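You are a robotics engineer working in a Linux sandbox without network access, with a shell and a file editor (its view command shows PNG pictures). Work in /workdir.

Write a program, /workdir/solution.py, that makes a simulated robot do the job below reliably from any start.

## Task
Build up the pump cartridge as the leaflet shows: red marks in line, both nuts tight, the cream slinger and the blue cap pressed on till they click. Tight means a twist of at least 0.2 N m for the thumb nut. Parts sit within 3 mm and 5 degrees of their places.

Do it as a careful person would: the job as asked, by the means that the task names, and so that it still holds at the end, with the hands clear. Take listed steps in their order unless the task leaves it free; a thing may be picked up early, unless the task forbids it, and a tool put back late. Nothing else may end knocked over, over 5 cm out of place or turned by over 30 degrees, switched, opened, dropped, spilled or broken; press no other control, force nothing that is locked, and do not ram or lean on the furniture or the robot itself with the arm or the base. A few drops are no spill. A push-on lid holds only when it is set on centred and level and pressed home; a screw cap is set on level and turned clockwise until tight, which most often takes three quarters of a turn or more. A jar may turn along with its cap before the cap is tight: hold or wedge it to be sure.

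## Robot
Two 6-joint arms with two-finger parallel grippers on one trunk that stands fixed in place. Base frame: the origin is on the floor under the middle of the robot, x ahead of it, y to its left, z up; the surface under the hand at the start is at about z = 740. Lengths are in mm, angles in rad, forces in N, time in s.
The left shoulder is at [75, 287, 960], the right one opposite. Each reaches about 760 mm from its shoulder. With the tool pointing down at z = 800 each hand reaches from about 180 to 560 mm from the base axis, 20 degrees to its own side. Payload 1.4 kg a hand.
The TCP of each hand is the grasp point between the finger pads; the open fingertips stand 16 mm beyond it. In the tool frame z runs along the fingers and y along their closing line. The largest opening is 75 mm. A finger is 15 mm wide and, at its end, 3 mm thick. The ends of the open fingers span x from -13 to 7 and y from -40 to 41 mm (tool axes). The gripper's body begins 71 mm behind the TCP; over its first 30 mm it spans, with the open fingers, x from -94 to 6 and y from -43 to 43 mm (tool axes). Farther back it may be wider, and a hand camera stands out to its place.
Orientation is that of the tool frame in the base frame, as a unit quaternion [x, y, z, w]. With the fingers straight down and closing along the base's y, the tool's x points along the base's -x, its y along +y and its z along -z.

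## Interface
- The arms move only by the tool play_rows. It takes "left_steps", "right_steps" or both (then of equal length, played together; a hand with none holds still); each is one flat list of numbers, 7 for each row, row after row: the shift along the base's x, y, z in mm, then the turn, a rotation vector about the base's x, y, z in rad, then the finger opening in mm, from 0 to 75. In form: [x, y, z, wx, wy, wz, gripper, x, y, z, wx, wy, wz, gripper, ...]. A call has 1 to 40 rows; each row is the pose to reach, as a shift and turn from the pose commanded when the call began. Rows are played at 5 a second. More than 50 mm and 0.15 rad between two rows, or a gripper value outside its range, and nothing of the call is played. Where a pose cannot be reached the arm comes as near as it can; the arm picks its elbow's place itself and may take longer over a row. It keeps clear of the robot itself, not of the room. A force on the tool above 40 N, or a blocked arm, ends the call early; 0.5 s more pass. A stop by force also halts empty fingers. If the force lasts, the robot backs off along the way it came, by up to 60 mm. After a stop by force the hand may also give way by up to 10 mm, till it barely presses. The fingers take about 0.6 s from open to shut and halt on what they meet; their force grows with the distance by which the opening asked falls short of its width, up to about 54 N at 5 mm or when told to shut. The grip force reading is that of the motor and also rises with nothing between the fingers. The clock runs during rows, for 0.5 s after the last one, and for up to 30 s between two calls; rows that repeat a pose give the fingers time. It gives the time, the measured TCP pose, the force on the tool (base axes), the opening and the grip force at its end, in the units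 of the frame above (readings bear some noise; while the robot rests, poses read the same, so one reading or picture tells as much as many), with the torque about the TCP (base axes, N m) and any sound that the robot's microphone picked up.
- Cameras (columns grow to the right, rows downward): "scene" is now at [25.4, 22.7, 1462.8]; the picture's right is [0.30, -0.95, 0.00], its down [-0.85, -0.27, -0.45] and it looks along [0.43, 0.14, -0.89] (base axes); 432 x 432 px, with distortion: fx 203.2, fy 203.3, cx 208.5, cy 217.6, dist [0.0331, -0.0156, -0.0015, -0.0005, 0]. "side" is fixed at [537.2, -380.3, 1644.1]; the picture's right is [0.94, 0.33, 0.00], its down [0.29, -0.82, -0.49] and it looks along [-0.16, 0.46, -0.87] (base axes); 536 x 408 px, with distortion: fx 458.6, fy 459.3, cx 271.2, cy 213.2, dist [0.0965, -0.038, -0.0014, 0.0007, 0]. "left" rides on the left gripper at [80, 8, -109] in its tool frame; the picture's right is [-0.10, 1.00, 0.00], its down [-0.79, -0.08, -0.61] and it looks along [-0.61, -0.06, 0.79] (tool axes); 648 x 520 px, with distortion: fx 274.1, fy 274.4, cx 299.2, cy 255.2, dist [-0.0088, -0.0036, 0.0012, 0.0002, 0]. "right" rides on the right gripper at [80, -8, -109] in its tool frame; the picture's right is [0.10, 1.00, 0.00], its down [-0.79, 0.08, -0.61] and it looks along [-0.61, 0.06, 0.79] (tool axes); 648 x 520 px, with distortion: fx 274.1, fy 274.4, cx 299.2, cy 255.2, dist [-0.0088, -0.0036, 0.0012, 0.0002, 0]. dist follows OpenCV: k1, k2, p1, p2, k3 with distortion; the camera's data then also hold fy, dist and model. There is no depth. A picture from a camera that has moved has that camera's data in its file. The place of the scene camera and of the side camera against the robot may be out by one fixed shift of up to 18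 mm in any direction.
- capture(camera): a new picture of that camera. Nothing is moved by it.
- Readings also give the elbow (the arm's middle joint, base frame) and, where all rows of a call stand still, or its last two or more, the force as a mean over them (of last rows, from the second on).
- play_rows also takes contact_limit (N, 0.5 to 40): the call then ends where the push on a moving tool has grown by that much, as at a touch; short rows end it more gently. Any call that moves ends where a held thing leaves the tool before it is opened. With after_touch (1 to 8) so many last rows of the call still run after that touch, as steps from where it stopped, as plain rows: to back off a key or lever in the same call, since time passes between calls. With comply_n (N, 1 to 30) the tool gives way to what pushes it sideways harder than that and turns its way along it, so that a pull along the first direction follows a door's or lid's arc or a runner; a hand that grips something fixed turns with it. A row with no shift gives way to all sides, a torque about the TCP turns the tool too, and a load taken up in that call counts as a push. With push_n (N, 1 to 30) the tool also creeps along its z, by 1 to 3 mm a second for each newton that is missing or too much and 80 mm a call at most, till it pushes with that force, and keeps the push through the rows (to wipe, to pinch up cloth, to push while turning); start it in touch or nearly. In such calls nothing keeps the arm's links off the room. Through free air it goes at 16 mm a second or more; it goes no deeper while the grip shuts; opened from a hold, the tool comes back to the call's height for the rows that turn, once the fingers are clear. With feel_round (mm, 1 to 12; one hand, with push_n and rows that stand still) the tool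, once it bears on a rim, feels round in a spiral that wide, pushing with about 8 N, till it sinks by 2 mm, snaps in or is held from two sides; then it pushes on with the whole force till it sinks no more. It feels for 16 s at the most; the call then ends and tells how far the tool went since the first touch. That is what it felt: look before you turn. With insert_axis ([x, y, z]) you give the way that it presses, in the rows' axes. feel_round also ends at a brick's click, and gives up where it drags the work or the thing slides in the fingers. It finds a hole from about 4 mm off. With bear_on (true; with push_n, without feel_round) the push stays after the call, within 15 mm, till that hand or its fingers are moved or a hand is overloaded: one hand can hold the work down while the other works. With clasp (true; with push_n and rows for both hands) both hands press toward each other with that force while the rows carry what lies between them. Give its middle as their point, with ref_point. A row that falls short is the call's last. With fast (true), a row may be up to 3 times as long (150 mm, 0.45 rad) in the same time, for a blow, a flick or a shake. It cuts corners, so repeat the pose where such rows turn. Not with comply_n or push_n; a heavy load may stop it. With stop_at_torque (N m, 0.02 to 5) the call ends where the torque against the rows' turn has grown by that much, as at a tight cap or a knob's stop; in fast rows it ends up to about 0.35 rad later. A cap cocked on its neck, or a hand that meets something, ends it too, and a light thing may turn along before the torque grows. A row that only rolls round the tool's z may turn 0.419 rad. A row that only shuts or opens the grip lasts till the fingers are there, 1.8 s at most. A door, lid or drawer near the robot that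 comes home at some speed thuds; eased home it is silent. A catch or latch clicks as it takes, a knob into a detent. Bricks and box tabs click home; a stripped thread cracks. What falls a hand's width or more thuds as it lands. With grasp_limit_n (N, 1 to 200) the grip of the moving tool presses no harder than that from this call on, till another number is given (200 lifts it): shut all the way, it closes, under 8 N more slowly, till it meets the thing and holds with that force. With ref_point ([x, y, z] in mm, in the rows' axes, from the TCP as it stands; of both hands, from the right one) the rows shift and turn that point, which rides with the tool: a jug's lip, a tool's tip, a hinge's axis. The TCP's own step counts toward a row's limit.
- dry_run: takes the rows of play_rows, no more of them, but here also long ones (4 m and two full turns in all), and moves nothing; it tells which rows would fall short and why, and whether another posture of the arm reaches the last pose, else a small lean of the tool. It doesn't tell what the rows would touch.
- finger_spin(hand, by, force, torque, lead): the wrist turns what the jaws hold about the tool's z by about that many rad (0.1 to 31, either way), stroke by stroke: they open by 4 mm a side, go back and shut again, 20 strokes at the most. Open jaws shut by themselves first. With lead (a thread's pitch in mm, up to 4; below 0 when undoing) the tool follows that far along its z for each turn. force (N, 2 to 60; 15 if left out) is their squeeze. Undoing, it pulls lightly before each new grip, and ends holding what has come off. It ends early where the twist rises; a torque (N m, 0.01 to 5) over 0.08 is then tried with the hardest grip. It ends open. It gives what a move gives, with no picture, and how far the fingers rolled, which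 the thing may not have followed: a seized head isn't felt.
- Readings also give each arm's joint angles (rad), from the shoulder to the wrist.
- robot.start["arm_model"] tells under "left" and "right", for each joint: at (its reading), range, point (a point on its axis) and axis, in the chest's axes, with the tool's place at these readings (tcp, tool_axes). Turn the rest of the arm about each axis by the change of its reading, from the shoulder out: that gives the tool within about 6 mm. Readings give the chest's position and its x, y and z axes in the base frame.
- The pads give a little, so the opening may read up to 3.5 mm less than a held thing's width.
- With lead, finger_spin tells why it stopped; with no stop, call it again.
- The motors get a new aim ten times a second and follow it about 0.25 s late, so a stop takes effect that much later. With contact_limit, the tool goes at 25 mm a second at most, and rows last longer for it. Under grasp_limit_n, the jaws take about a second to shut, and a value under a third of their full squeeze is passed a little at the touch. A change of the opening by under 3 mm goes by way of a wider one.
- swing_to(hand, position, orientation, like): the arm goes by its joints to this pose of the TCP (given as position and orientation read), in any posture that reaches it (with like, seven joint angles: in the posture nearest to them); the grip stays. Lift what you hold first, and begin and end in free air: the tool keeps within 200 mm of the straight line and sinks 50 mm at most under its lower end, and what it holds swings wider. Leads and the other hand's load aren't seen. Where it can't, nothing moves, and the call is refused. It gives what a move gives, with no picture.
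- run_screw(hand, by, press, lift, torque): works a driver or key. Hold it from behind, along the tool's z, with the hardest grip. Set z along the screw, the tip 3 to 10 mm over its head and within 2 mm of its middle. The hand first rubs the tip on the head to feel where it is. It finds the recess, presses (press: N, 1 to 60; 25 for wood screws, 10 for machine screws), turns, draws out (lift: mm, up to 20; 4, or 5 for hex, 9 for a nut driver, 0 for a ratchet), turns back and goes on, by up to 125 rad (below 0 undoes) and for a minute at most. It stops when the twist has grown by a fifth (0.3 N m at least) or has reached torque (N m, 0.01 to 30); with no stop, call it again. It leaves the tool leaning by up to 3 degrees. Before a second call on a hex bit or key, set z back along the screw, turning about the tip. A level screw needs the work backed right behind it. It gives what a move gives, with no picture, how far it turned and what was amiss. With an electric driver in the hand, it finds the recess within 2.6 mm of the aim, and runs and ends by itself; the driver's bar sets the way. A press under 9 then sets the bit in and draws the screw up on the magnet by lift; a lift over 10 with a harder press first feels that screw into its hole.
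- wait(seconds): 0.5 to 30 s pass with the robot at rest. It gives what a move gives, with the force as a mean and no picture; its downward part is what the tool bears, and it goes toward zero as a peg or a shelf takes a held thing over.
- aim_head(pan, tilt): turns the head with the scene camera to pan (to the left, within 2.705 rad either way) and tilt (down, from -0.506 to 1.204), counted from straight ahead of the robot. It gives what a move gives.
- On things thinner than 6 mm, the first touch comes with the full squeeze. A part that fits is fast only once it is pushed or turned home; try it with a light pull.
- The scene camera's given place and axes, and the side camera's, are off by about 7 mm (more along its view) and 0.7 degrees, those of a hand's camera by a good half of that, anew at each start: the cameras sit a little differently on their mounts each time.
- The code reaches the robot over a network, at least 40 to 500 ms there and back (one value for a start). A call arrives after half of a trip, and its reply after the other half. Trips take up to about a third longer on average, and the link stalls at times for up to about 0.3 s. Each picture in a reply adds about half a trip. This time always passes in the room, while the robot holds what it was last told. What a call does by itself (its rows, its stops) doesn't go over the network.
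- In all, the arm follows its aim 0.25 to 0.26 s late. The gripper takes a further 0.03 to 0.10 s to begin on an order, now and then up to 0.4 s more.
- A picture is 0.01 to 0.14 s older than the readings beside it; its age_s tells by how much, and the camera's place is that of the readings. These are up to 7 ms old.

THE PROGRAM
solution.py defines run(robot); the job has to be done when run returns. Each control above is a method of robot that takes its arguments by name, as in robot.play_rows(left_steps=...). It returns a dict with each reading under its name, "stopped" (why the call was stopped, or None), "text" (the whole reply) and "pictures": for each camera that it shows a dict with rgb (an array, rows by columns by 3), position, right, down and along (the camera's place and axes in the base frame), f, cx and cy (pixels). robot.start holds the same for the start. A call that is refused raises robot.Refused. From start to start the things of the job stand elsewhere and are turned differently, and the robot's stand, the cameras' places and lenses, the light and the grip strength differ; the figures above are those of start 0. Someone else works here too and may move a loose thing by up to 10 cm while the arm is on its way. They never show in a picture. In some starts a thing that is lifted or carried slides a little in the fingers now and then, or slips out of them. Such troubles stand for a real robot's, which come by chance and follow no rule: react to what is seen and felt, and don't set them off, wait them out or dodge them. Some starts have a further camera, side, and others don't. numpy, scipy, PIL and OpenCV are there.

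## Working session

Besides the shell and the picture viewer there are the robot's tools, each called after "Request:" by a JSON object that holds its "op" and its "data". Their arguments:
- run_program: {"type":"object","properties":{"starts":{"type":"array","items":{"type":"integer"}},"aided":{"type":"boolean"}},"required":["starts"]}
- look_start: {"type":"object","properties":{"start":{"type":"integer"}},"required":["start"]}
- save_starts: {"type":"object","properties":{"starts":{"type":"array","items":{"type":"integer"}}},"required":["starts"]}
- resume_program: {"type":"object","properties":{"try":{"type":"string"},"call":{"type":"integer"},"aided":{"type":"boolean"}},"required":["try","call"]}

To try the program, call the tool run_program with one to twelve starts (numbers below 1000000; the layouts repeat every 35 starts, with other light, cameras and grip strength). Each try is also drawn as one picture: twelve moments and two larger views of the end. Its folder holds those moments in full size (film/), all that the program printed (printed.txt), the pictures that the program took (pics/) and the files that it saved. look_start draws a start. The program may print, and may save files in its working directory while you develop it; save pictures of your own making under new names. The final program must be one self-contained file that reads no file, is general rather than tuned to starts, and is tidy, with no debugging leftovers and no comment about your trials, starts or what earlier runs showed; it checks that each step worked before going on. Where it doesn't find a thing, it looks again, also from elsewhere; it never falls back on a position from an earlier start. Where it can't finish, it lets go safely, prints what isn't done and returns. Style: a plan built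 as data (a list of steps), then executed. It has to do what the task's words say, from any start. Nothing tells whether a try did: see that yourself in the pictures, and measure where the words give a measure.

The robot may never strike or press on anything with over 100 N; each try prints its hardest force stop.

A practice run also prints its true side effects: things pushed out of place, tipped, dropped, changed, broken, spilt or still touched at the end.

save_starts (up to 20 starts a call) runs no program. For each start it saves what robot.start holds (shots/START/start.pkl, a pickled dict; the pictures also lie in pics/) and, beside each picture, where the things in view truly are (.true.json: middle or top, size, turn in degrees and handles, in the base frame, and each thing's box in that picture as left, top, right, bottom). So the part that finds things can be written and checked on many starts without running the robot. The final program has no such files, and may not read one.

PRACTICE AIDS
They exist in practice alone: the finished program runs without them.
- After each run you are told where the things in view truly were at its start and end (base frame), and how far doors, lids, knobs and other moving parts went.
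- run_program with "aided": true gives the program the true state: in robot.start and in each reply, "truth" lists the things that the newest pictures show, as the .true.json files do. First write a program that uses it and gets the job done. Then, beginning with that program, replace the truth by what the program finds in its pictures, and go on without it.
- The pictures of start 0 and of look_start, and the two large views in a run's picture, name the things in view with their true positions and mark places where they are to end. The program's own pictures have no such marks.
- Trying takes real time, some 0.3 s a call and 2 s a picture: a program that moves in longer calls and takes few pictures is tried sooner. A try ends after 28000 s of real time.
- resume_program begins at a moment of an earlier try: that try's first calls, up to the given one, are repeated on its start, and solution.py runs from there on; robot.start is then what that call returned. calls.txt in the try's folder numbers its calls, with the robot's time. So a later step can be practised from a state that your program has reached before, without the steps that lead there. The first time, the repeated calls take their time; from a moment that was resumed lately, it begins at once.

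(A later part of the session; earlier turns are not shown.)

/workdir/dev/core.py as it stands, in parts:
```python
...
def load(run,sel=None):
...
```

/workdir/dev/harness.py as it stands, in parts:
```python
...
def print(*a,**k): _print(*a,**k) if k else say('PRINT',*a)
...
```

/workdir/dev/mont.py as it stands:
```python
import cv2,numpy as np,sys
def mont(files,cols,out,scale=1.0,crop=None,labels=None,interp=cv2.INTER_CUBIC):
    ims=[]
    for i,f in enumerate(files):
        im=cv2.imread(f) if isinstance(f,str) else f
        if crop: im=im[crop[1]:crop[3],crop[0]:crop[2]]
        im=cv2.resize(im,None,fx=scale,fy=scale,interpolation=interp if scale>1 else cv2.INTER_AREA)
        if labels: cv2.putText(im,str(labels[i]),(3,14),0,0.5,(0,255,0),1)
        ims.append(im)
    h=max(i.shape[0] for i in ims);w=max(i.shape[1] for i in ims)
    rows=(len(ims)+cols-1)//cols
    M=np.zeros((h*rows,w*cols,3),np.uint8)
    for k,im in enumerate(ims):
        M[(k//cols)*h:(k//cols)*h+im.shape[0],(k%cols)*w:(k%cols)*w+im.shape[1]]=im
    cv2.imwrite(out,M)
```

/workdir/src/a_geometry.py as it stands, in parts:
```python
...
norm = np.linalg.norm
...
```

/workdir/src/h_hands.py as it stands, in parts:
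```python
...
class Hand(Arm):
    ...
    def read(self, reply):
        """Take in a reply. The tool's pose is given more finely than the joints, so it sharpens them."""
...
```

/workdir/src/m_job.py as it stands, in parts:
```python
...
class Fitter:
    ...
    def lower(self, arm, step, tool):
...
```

View /workdir/v/a.png

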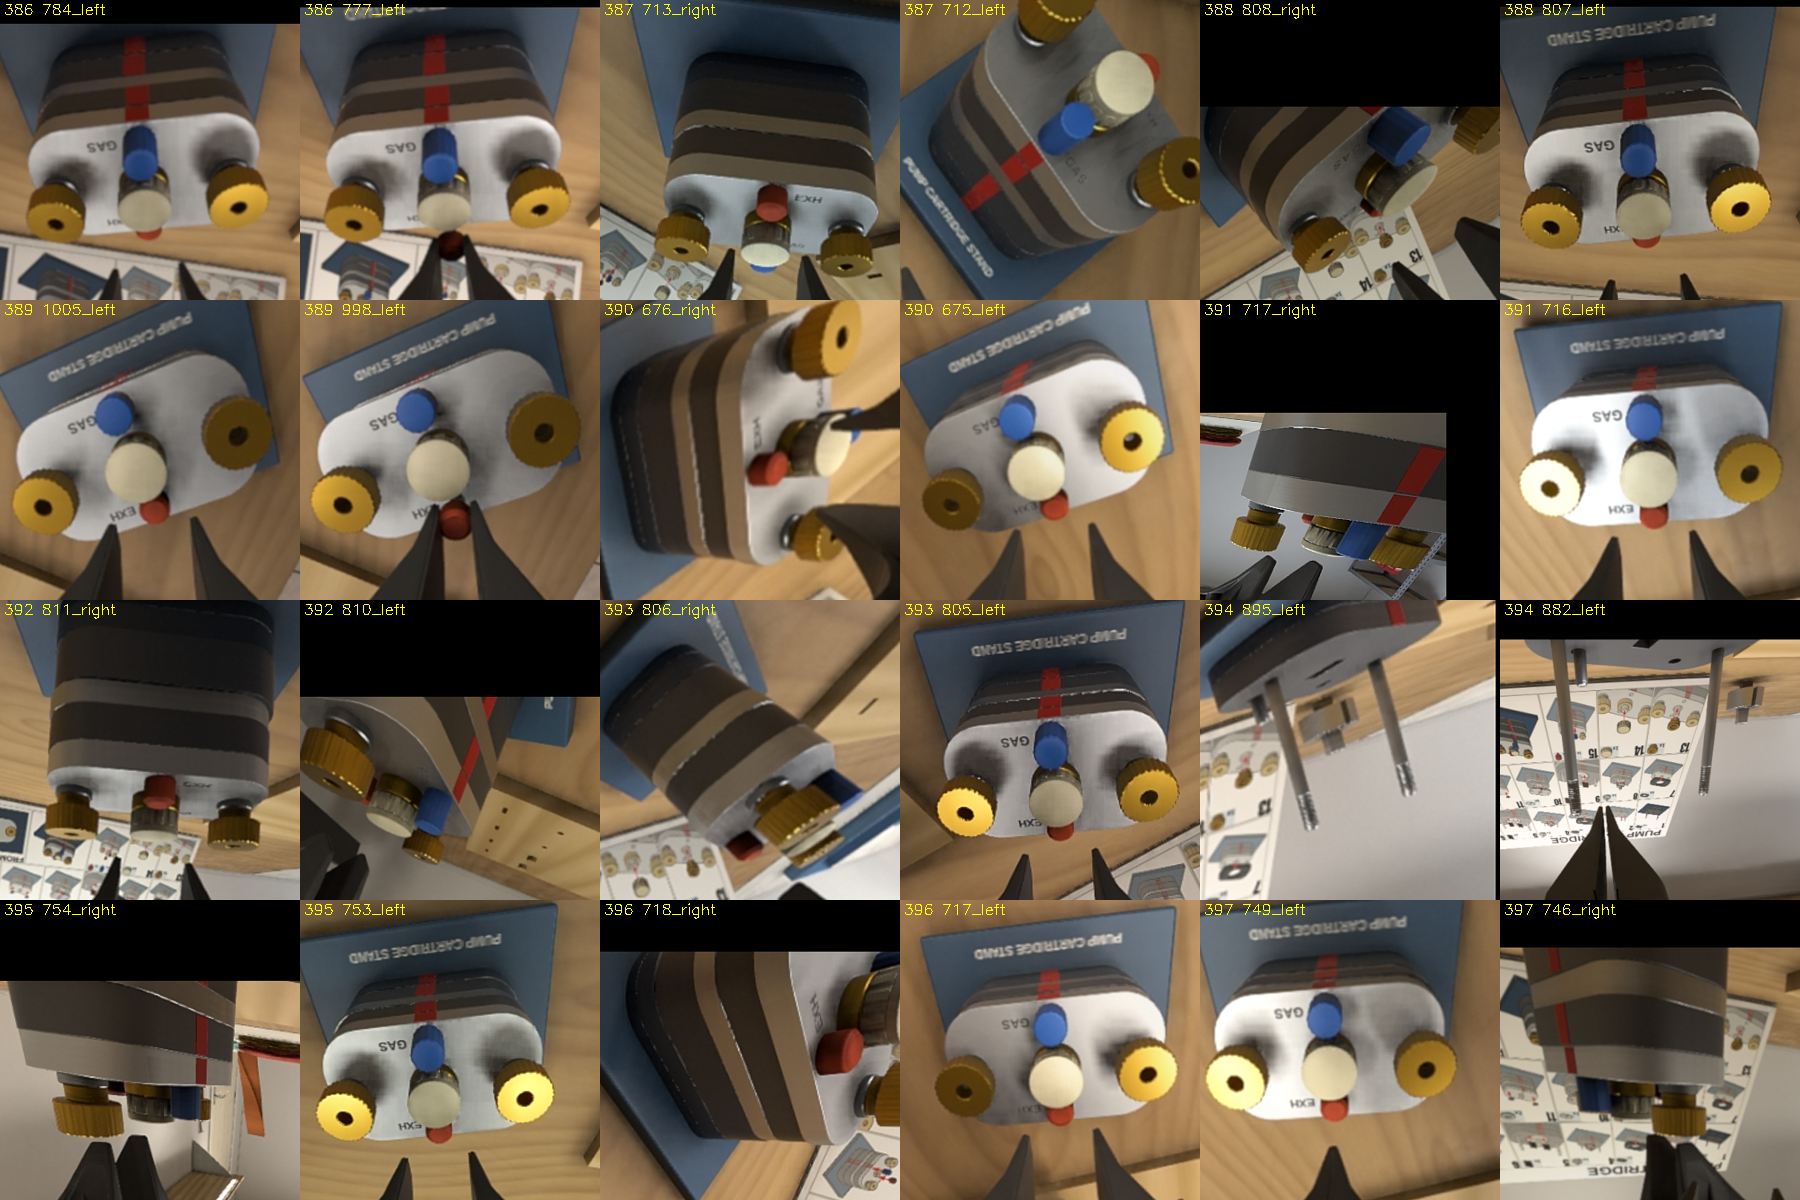

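```bash
cd /workdir; grep -h -i "heard" runs/04[03]*/log.txt runs/03[0-9]*/log.txt 2>/dev/null| sed 's/^ *[0-9]* //; s/[0-9.]\+/N/g' | cut -c1-160 | sort | uniq -c | sort -rn | head -14; cd dev; cat > t91.py <<'EOF'
from core import *
import re
for d in sorted(glob.glob('/workdir/runs/04[03]_*')+glob.glob('/workdir/runs/03[3-7]_*')):
    if not os.path.exists(d+'/log.txt'): continue
    L=open(d+'/log.txt').read().split('\n')
    sn=[(int(l.split()[0]),l.count('snap'),l.count('pop')) for l in L if 'heard' in l.lower() and ('snap' in l or 'pop' in l)]
    if not sn: continue
    z=[]
    for f in sorted(glob.glob(d+'/d/*.pkl')):
        n=int(f[-8:-4])
        if n>sn[0][0]:
            tr=pickle.load(open(f,'rb'))[4]
            for t in tr:
                if 'slinger' in t['name']:
                    v=round(t['middle'][2],1)
                    if not z or z[-1][1]!=v: z.append((n,v))
    print(d[-12:],sn,z)
EOF
timeout 40 python t91.py; cd ..; for s in 388 389 391; do echo; echo $s; tail -88 runs/049_start$s/calls.txt | awk '{printf "%s:%.1f%s ", $1,$2-p,substr($4,1,1)=="c"?"C":""; p=$2}'; done
```

```text
    118 !! play_rows None ['heard: snap']
      3 !! play_rows None ['heard: thud, thud']
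      2 !! play_rows stopped in row N (left hand): the held thing left the tool; the commanded pose is now the measured one ['heard: thud', 'stopped in row N (left hand
      1 !! play_rows None ['heard: pop, pop']
      1 !! play_rows None ['heard: pop']
      1 !! play_rows None ["right hand out of reach, approached as far as the arm can: row N (row N: the arm would meet the robot's body; short by N mm and N rad)", 'he
      1 !! play_rows None ["left hand out of reach, approached as far as the arm can: row N (row N: the arm would meet the robot's body; short by N mm and N rad)", 'hea
033_start176 [(1047, 1, 0), (1071, 1, 0)] []

388
665:1900.3 666:3.6 667:1.1 668:1.6 669:1.8 670:0.2C 671:0.3C 672:9.4 673:0.1C 674:4.2 675:0.1C 676:4.0 677:2.0 678:1.8 679:3.5 680:5.6 681:0.1C 682:4.0 683:4.3 684:0.2C 685:0.3C 686:4.6 687:3.2 688:4.5 689:3.2 690:3.4 691:2.6 692:1.1 693:1.4 694:1.6 695:5.6 696:8.1 697:0.1C 698:4.0 699:4.0 700:3.3 701:3.2 702:3.2 703:2.7 704:1.6 705:0.1C 706:7.8 707:0.0C 708:4.3 709:0.1C 710:4.0 711:2.0 712:1.8 713:3.0 714:0.1C 715:4.1 716:4.8 717:0.1C 718:0.2C 719:4.6 720:3.2 721:3.3 722:3.2 723:2.6 724:1.1 725:1.6 726:1.9 727:0.1C 728:0.3C 729:8.0 730:0.1C 731:4.2 732:0.1C 733:4.1 734:2.0 735:1.9 736:4.3 737:4.0 738:0.2C 739:4.2 740:3.8 741:0.1C 742:0.1C 743:4.6 744:3.3 745:3.7 746:1.0 747:1.6 748:1.9 749:0.1C 750:0.3C 751:2.8 752:3.2 
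389
862:2316.2C 863:0.1C 864:4.5 865:3.2 866:4.4 867:3.1 868:3.2 869:3.1 870:3.2 871:3.2 872:2.5 873:1.0 874:1.5 875:1.6 876:7.6 877:0.0C 878:3.9 879:4.0 880:3.2 881:3.1 882:3.2 883:2.5 884:1.6 885:0.0C 886:0.3C 887:4.6 888:6.3 889:0.0C 890:4.2 891:0.1C 892:3.9 893:1.8 894:1.8 895:3.0 896:0.0C 897:4.1 898:3.3 899:0.1C 900:0.1C 901:4.5 902:3.1 903:3.2 904:3.2 905:2.5 906:1.0 907:1.6 908:1.8 909:0.0C 910:0.2C 911:8.5 912:0.0C 913:4.1 914:0.1C 915:3.8 916:3.2 917:1.9 918:1.8 919:11.6 920:3.9 921:1.8 922:1.0 923:1.5 924:2.2 925:5.1 926:5.8 927:0.1C 928:4.0 929:0.1C 930:3.8 931:2.0 932:1.8 933:4.0 934:0.1C 935:4.0 936:4.0 937:0.1C 938:0.1C 939:4.4 940:3.2 941:3.6 942:0.9 943:1.6 944:1.8 945:0.0C 946:0.2C 947:1.9 948:4.0 949:3.4 
391
576:1671.7C 577:7.9 578:0.3C 579:4.3 580:0.3C 581:4.2 582:2.1 583:2.0 584:4.2 585:4.2 586:0.3C 587:4.3 588:3.9 589:0.2C 590:0.4C 591:4.7 592:3.5 593:4.5 594:3.4 595:3.4 596:2.9 597:1.2 598:1.8 599:1.9 600:6.6 601:5.6 602:0.3C 603:4.2 604:4.2 605:3.3 606:2.8 607:1.8 608:0.2C 609:29.0 610:0.2C 611:4.4 612:0.3C 613:4.1 614:4.3 615:2.4 616:2.4 617:2.2 618:0.3C 619:4.1 620:0.4C 621:3.8 622:0.3C 623:3.3 624:0.3C 625:2.7 626:0.2C 627:4.9 628:0.3C 629:9.4 630:0.2C 631:4.5 632:0.2C 633:4.2 634:2.0 635:1.9 636:7.1 637:0.2C 638:7.9 639:0.2C 640:4.5 641:0.2C 642:4.2 643:2.2 644:1.7 645:2.0 646:1.4 647:4.4 648:0.2C 649:4.4 650:4.7 651:0.3C 652:0.4C 653:4.8 654:3.4 655:3.7 656:1.2 657:1.8 658:2.0 659:0.2C 660:0.5C 661:2.1 662:3.4 663:4.4 Traceback (most recent call last):
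  File "/workdir/dev/t91.py", line 15, in <module>
    v=round(t['middle'][2],1)
            ~^^^^^^^^^^
KeyError: 'middle'
```

View /workdir/runs/049_start394/film.png

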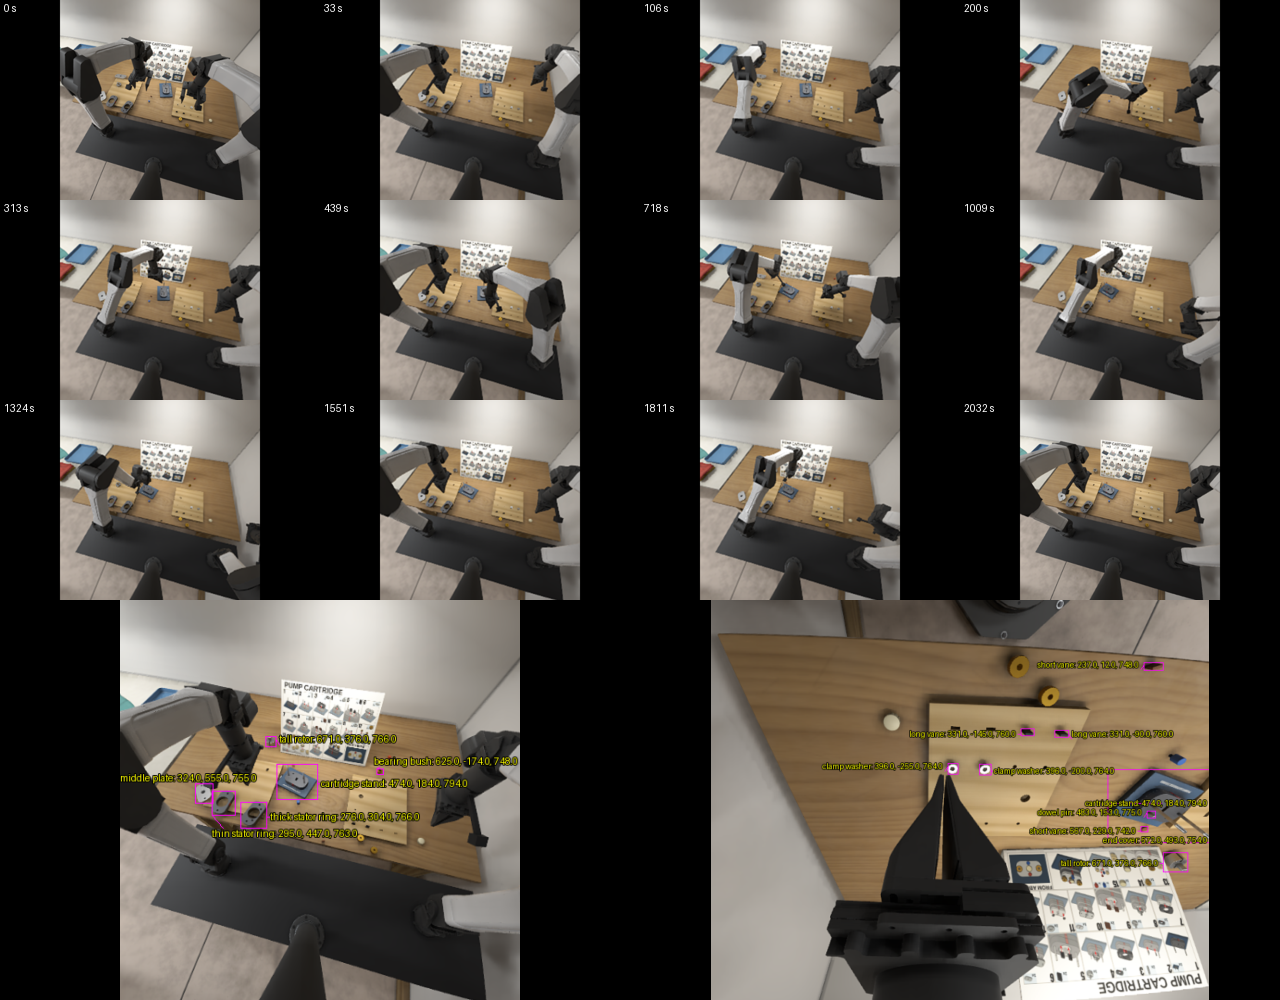

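```bash
cd /workdir/dev; grep -n "def ab" -A5 harness.py; python - <<'EOF'
import re
s=open('t91.py').read().replace("v=round(t['middle'][2],1)","v=round([x for k,x in t.items() if k.startswith(('middle','cent','pos'))][0][2],1)")
open('t91.py','w').write(s)
EOF
timeout 40 python t91.py; cd ..; sed -n 60,300p runs/049_start394/calls.txt | awk '{printf "%s:%.0f%s ", $1,$2,substr($4,1,1)=="c"?"C":""}'; ls runs/049_start394/pics/*.png | sed 's/.*\///; s/.png//; s/_right/R/; s/_left/L/' | head -150 | tr '\n' ' '
```

```text
85:def ab(k): return [(t['centre'],t['yaw'],t['tilt']) for t in TRUTH.get('now',[]) if t['name']==k.name or k.name.split()[-1]==t['name'].split()[-1] and k in (WASHER,VALVE,CAP,SLINGER,STAND)]
86-class TimeUp(Exception): pass
87-LIMIT=[1e9]
88-_print=print
89-def print(*a,**k): _print(*a,**k) if k else say('PRINT',*a)
90-def checkpoint(f,tag):
033_start176 [(1047, 1, 0), (1071, 1, 0)] []
033_start177 [(655, 1, 0), (679, 1, 0)] [(660, 848.0)]
033_start180 [(656, 1, 0), (694, 1, 0)] [(661, 848.0)]
033_start181 [(739, 1, 0), (777, 1, 0)] [(744, 848.0)]
033_start182 [(731, 1, 0), (754, 1, 0)] []
033_start183 [(737, 1, 0), (761, 1, 0)] [(742, 848.0)]
033_start185 [(655, 1, 0), (679, 1, 0)] []
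033_start186 [(622, 1, 0), (675, 1, 0)] [(627, 848.0)]
033_start188 [(661, 1, 0), (685, 1, 0)] []
033_start189 [(725, 1, 0), (762, 1, 0)] []
033_start192 [(808, 1, 0)] []
033_start194 [(741, 1, 0), (765, 1, 0)] [(746, 848.0)]
034_start216 [(622, 1, 0), (692, 1, 0)] [(627, 848.0)]
034_start219 [(749, 1, 0), (773, 1, 0)] [(754, 848.0)]
034_start224 [(683, 1, 0), (721, 1, 0)] [(688, 848.0)]
034_start226 [(812, 1, 0), (849, 1, 0)] [(817, 848.0)]
034_start230 [(677, 1, 0), (701, 1, 0)] []
034_start231 [(740, 1, 0), (764, 1, 0)] []
034_start233 [(716, 1, 0), (753, 1, 0)] [(721, 848.0)]
034_start238 [(728, 1, 0), (753, 1, 0)] []
035_start246 [(626, 1, 0), (650, 1, 0)] []
035_start249 [(696, 1, 0), (720, 1, 0)] [(701, 848.0)]
035_start260 [(954, 1, 0), (988, 1, 0)] [(957, 848.0)]
035_start269 [(655, 1, 0), (680, 1, 0)] [(660, 848.0)]
035_start270 [(694, 1, 0), (718, 1, 0)] [(699, 848.0)]
035_start272 [(738, 1, 0)] []
035_start274 [(564, 1, 0), (588, 1, 0)] [(569, 848.0)]
035_start275 [(567, 1, 0), (603, 1, 0)] []
035_start276 [(721, 1, 0), (756, 1, 0)] []
035_start277 [(675, 1, 0)] []
035_start278 [(591, 1, 0), (615, 1, 0)] [(596, 848.0)]
035_start279 [(684, 1, 0), (708, 1, 0)] [(692, 848.0)]
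040_start281 [(626, 1, 0), (650, 1, 0)] [(631, 848.0)]
040_start283 [(778, 1, 0), (798, 1, 0)] [(781, 848.0)]
040_start284 [(794, 1, 0), (818, 1, 0)] [(799, 848.0)]
040_start287 [(803, 1, 0), (827, 1, 0)] [(808, 848.0)]
040_start295 [(849, 1, 0)] []
040_start298 [(633, 1, 0), (657, 1, 0)] [(638, 848.0)]
040_start299 [(695, 1, 0), (733, 1, 0)] [(700, 848.0)]
040_start301 [(634, 1, 0), (669, 1, 0)] [(639, 848.0)]
040_start311 [(717, 1, 0), (751, 1, 0)] []
040_start314 [(655, 1, 0), (678, 1, 0)] []
043_start401 [(846, 1, 0), (891, 1, 0)] []
043_start409 [(651, 1, 0), (675, 1, 0)] [(656, 848.0)]
043_start410 [(629, 1, 0), (653, 1, 0)] []
043_start411 [(615, 1, 0), (639, 1, 0)] [(620, 848.0)]
043_start412 [(613, 1, 0), (648, 1, 0)] [(618, 848.0)]
043_start413 [(564, 1, 0), (589, 1, 0), (592, 0, 1), (600, 1, 0)] [(569, 848.0)]
043_start414 [(589, 1, 0), (613, 1, 0)] []
043_start416 [(685, 1, 0), (746, 1, 0)] []
043_start417 [(677, 1, 0), (702, 1, 0)] []
043_start418 [(625, 1, 0), (649, 1, 0)] []
043_start419 [(636, 1, 0), (660, 1, 0)] [(641, 848.0)]
60:201C 61:206 62:206C 63:210 64:212 65:215 66:216 67:218 68:220 69:222 70:226 71:226C 72:231 73:231C 74:263 75:263C 76:268 77:268C 78:272 79:274 80:276 81:279 82:279C 83:284 84:288 85:288C 86:288C 87:293 88:296 89:300 90:301 91:303 92:306 93:307C 94:307C 95:313 96:318 97:318C 98:323 99:323C 100:327 101:331 102:333 103:335 104:338 105:338C 106:342 107:343 108:347 109:350 110:353 111:353C 112:358 113:358C 114:362 115:362C 116:367 117:367C 118:371 119:374 120:375C 121:379 122:380C 123:384 124:384C 125:389 126:389C 127:394 128:394C 129:398 130:398C 131:402 132:402C 133:404 134:405C 135:407 136:407C 137:410 138:410C 139:413 140:413C 141:415 142:416C 143:418 144:418C 145:421 146:421C 147:424 148:424C 149:426 150:428 151:428C 152:431 153:431C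 154:433 155:434C 156:436 157:436C 158:439 159:439C 160:441 161:442C 162:445 163:448 164:448C 165:453 166:453C 167:456 168:457C 169:461 170:462C 171:467 172:467C 173:471 174:471C 175:476 176:476C 177:483 178:484C 179:489 180:490C 181:492 182:492C 183:500 184:500C 185:506 186:506C 187:511 188:512C 189:517 190:517C 191:521 192:521C 193:524 194:525C 195:530 196:530C 197:536 198:537C 199:542 200:542C 201:579 202:579C 203:584 204:584C 205:588 206:598 207:600 208:600C 209:613 210:615 211:616 212:618 213:622 214:625 215:625C 216:629 217:629C 218:632 219:633C 220:638 221:639C 222:642 223:642C 224:646 225:646C 226:651 227:652C 228:655 229:656C 230:661 231:662C 232:665 233:666C 234:670 235:670C 236:674 237:674C 238:677 239:677C 240:681 241:682C 242:687 243:688C 244:690 245:690C 246:695 247:695C 248:699 249:699C 250:704 251:705C 252:709 253:709C 254:714 255:714C 256:718 257:718C 258:722 259:722C 260:728 261:728C 262:732 263:732C 264:737 265:741 266:741C 267:744 268:744C 269:746 270:747C 271:749 272:750C 273:752 274:752C 275:755 276:755C 277:757 278:758C 279:760 280:760C 281:763 282:764C 283:765 284:767 285:767C 286:770 287:770C 288:773 289:773C 290:775 291:776C 292:778 293:778C 294:781 295:781C 296:784 297:788 298:788C 299:794 300:794C 000L 000R 000_scene 000_side 003L 006L 009L 011L 014L 016L 019L 021L 024L 027R 030R 032R 035R 037R 040R 044L 046L 050L 053L 055L 058L 061R 063R 066R 070L 073L 075L 078L 080L 091L 093L 096L 098L 104L 107R 108L 116L 117R 121L 123L 130L 137R 139R 141R 143R 147L 149L 151L 153L 156L 158L 160L 162L 164L 166L 168L 171L 173L 175L 177L 180R 182R 184R 186R 189R 191R 194R 196R 198R 200R 203R 205R 207R 209R 211R 214R 216R 218R 220R 222R 225R 227R 229L 231L 233L 236L 238L 242L 250R 252R 254R 256R 258L 261L 263L 265L 267L 269L 271L 273L 275L 278L 280L 282L 284L 286L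 288L 290L 292L 295L 297L 299L 301L 304L 306L 308L 310L 312L 314L 317L 319L 321L 324R 326R 328R 330R 332R 334R 337R 339R 342R 344R 346R 348R 350R 352L 354L 356L 359R 361R 363R 365L 367L 369L 371L 373L 
```

```bash
cd /workdir; cat > dev/sv.py <<'EOF'
import sys,glob,json,cv2,numpy as np
tiles=[]
for a in sys.argv[1:]:
    s,p,m=a.split(':');P=np.array([*map(float,p.split(',')),848.])
    fs=sorted(glob.glob(f'/workdir/runs/049_start{s}/pics/*.json'),key=lambda f:int(f.split('/')[-1].split('_')[0]))
    got=[]
    for f in fs[::-1]:
        c=json.load(open(f));d=P-np.array(c['position']);z=d@c['along']
        if z<50 or np.linalg.norm(d)>260 or -d[2]/np.linalg.norm(d)>.7: continue
        u,v=c['cx']+c['f']*(d@c['right'])/z,c['cy']+c['f']*(d@c['down'])/z
        if not(30<u<618 and 30<v<490): continue
        r=c['f']*36/z
        im=cv2.imread(f[:-4]+'png');S=360/(2*r)
        t=cv2.warpAffine(im,np.array([[S,0,-(u-r)*S],[0,S,-(v-r)*S]]),(360,360),flags=cv2.INTER_CUBIC)[::-1,::-1]
        t=(255*(t/255)**.7).astype('uint8')
        cv2.putText(t,s+' '+f.split('/')[-1][:-5],(3,14),0,.5,(0,255,255),1);got.append(t)
        if len(got)==int(m):break
    tiles+=got
while len(tiles)%5: tiles.append(np.zeros_like(tiles[0]))
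cv2.imwrite('/workdir/v/a.png',np.vstack([np.hstack(tiles[i:i+5]) for i in range(0,len(tiles),5)]))
EOF
python dev/sv.py 388:543,190:5 389:474,206:5 391:496,224:3 386:537,114:2
for d in runs/04[03]_* runs/03[3-5]_*; do [ -f $d/log.txt ] && awk -v d=$d '/choose_grip slinger/{s=""} {s=s"\n"$0} /checkpoint 18/{if (s ~ /press/) print d, s}' $d/log.txt | grep -i "^runs\|press\|bear\|heard" | cut -c1-170; done | head -70
```

```text
runs/040_start283 
 762    see l bearing bush q=0.57 n=109 d=180 [ 0.2 -0.1  0.2 -0.1 -0.  -0.2]
 762    see r bearing bush q=0.53 n=181 d=151 [ 0.2 -0.1 -0.2  0.1  0.1  0.1]
 768 Fitter.bear_down 0 [-5.6 -5.1  0.3] [0.0s]
 778 !! play_rows None ['heard: snap']
 779 Fitter.bear_down 1 [-5.8  1.3  0.6] [0.0s]
 780 Fitter.press  [2.8s]
 781    see l bearing bush q=0.37 n=107 d=194 [-0.2 -0.   0.2  0.  -0.  -0.1]
runs/035_start260 
 937    see l bearing bush q=0.61 n=234 d=180 [ 0.1  0.5 -0.  -0.   0.  -0.3]
 937    see r bearing bush q=0.57 n=186 d=142 [ 0.2  0.1  0.2  0.  -0.   0.1]
 943 Fitter.bear_down 0 [-1.9 -1.9  1.4] [0.0s]
 954 !! play_rows None ['heard: snap']
 955 Fitter.bear_down 1 [0.1 0.7 1.8] [0.0s]
 956 Fitter.press  [2.9s]
 957    see l bearing bush q=0.53 n=115 d=190 [-0.1 -0.   0.1 -0.  -0.  -0.1]
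```

View /workdir/v/a.png

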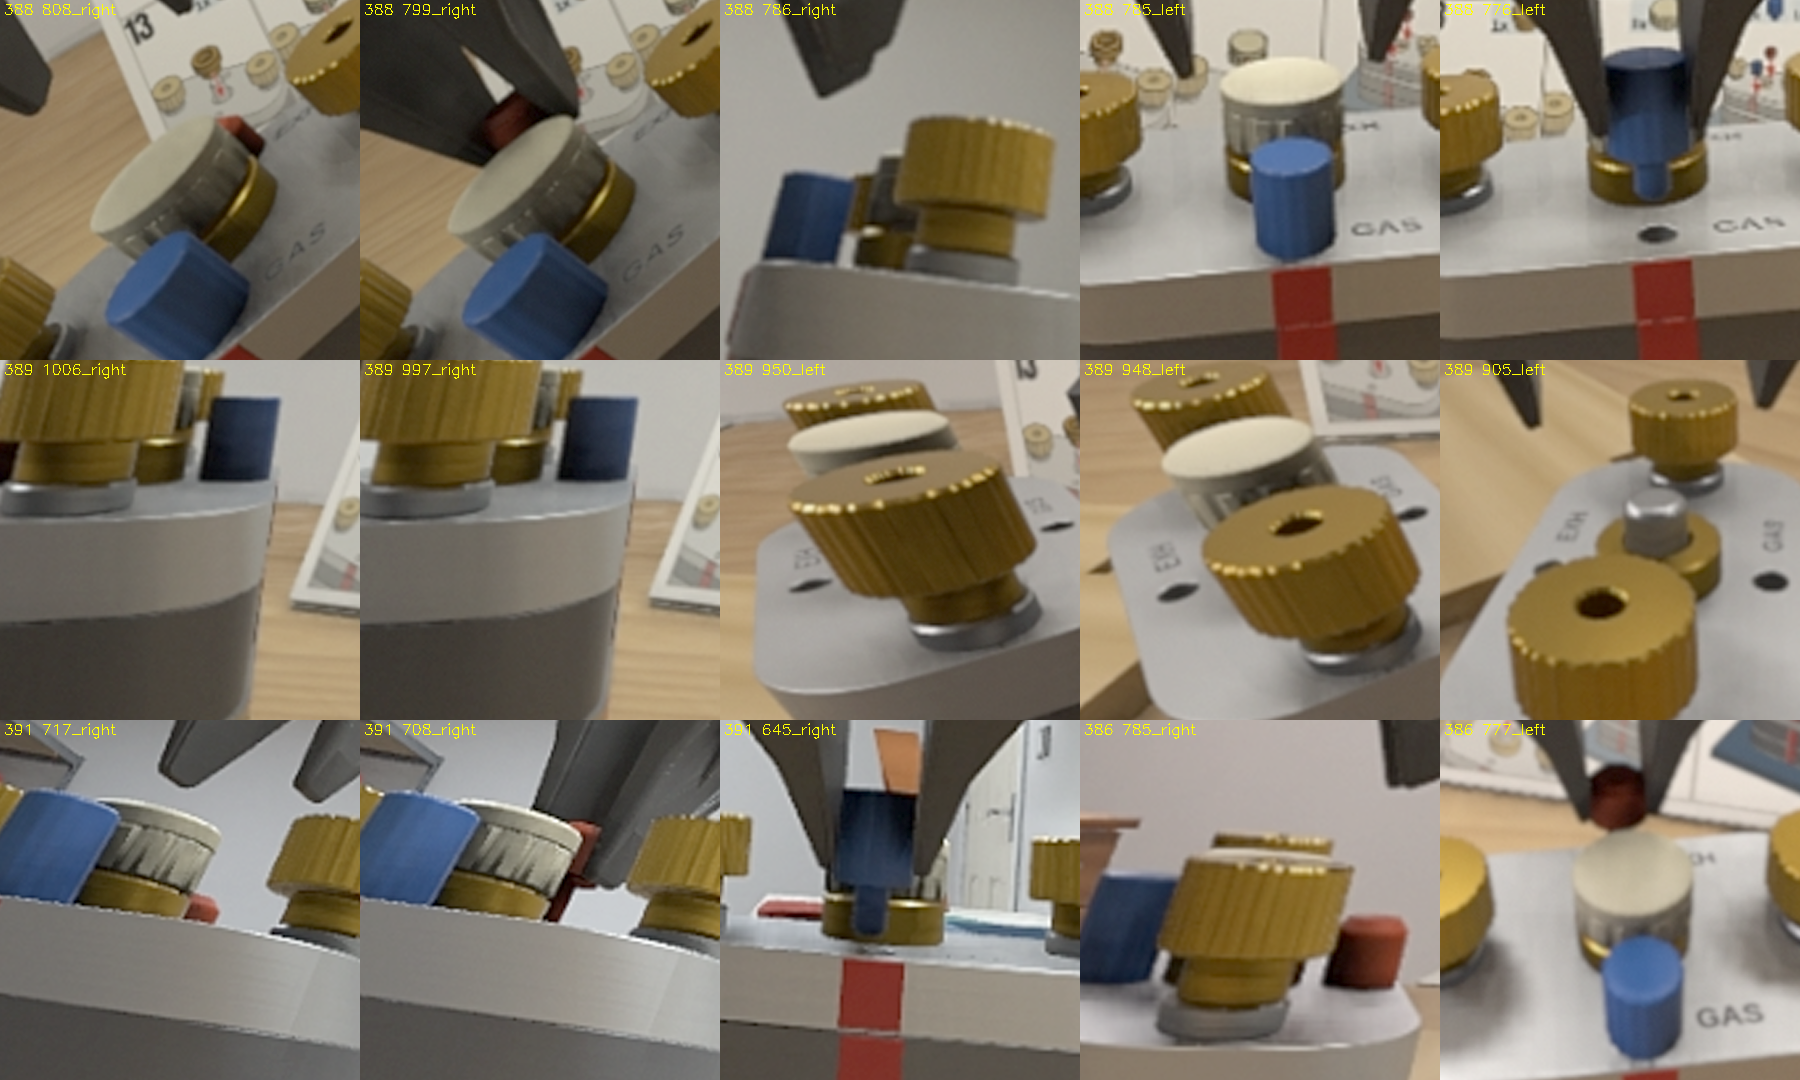

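```bash
cd /workdir; python - <<'EOF'
import cv2,glob,numpy as np
t=[]
for n in (123,130,137,139,147,151,236,238,242):
    f=glob.glob(f'runs/049_start394/pics/{n}_*.png')[0]
    im=cv2.imread(f)[::-1,::-1].copy();cv2.putText(im,f.split('/')[-1],(10,25),0,.8,(0,255,255),2);t.append(im)
cv2.imwrite('v/b.png',np.vstack([np.hstack(t[i:i+3]) for i in range(0,9,3)]))
EOF
```

```text
(no output)
```

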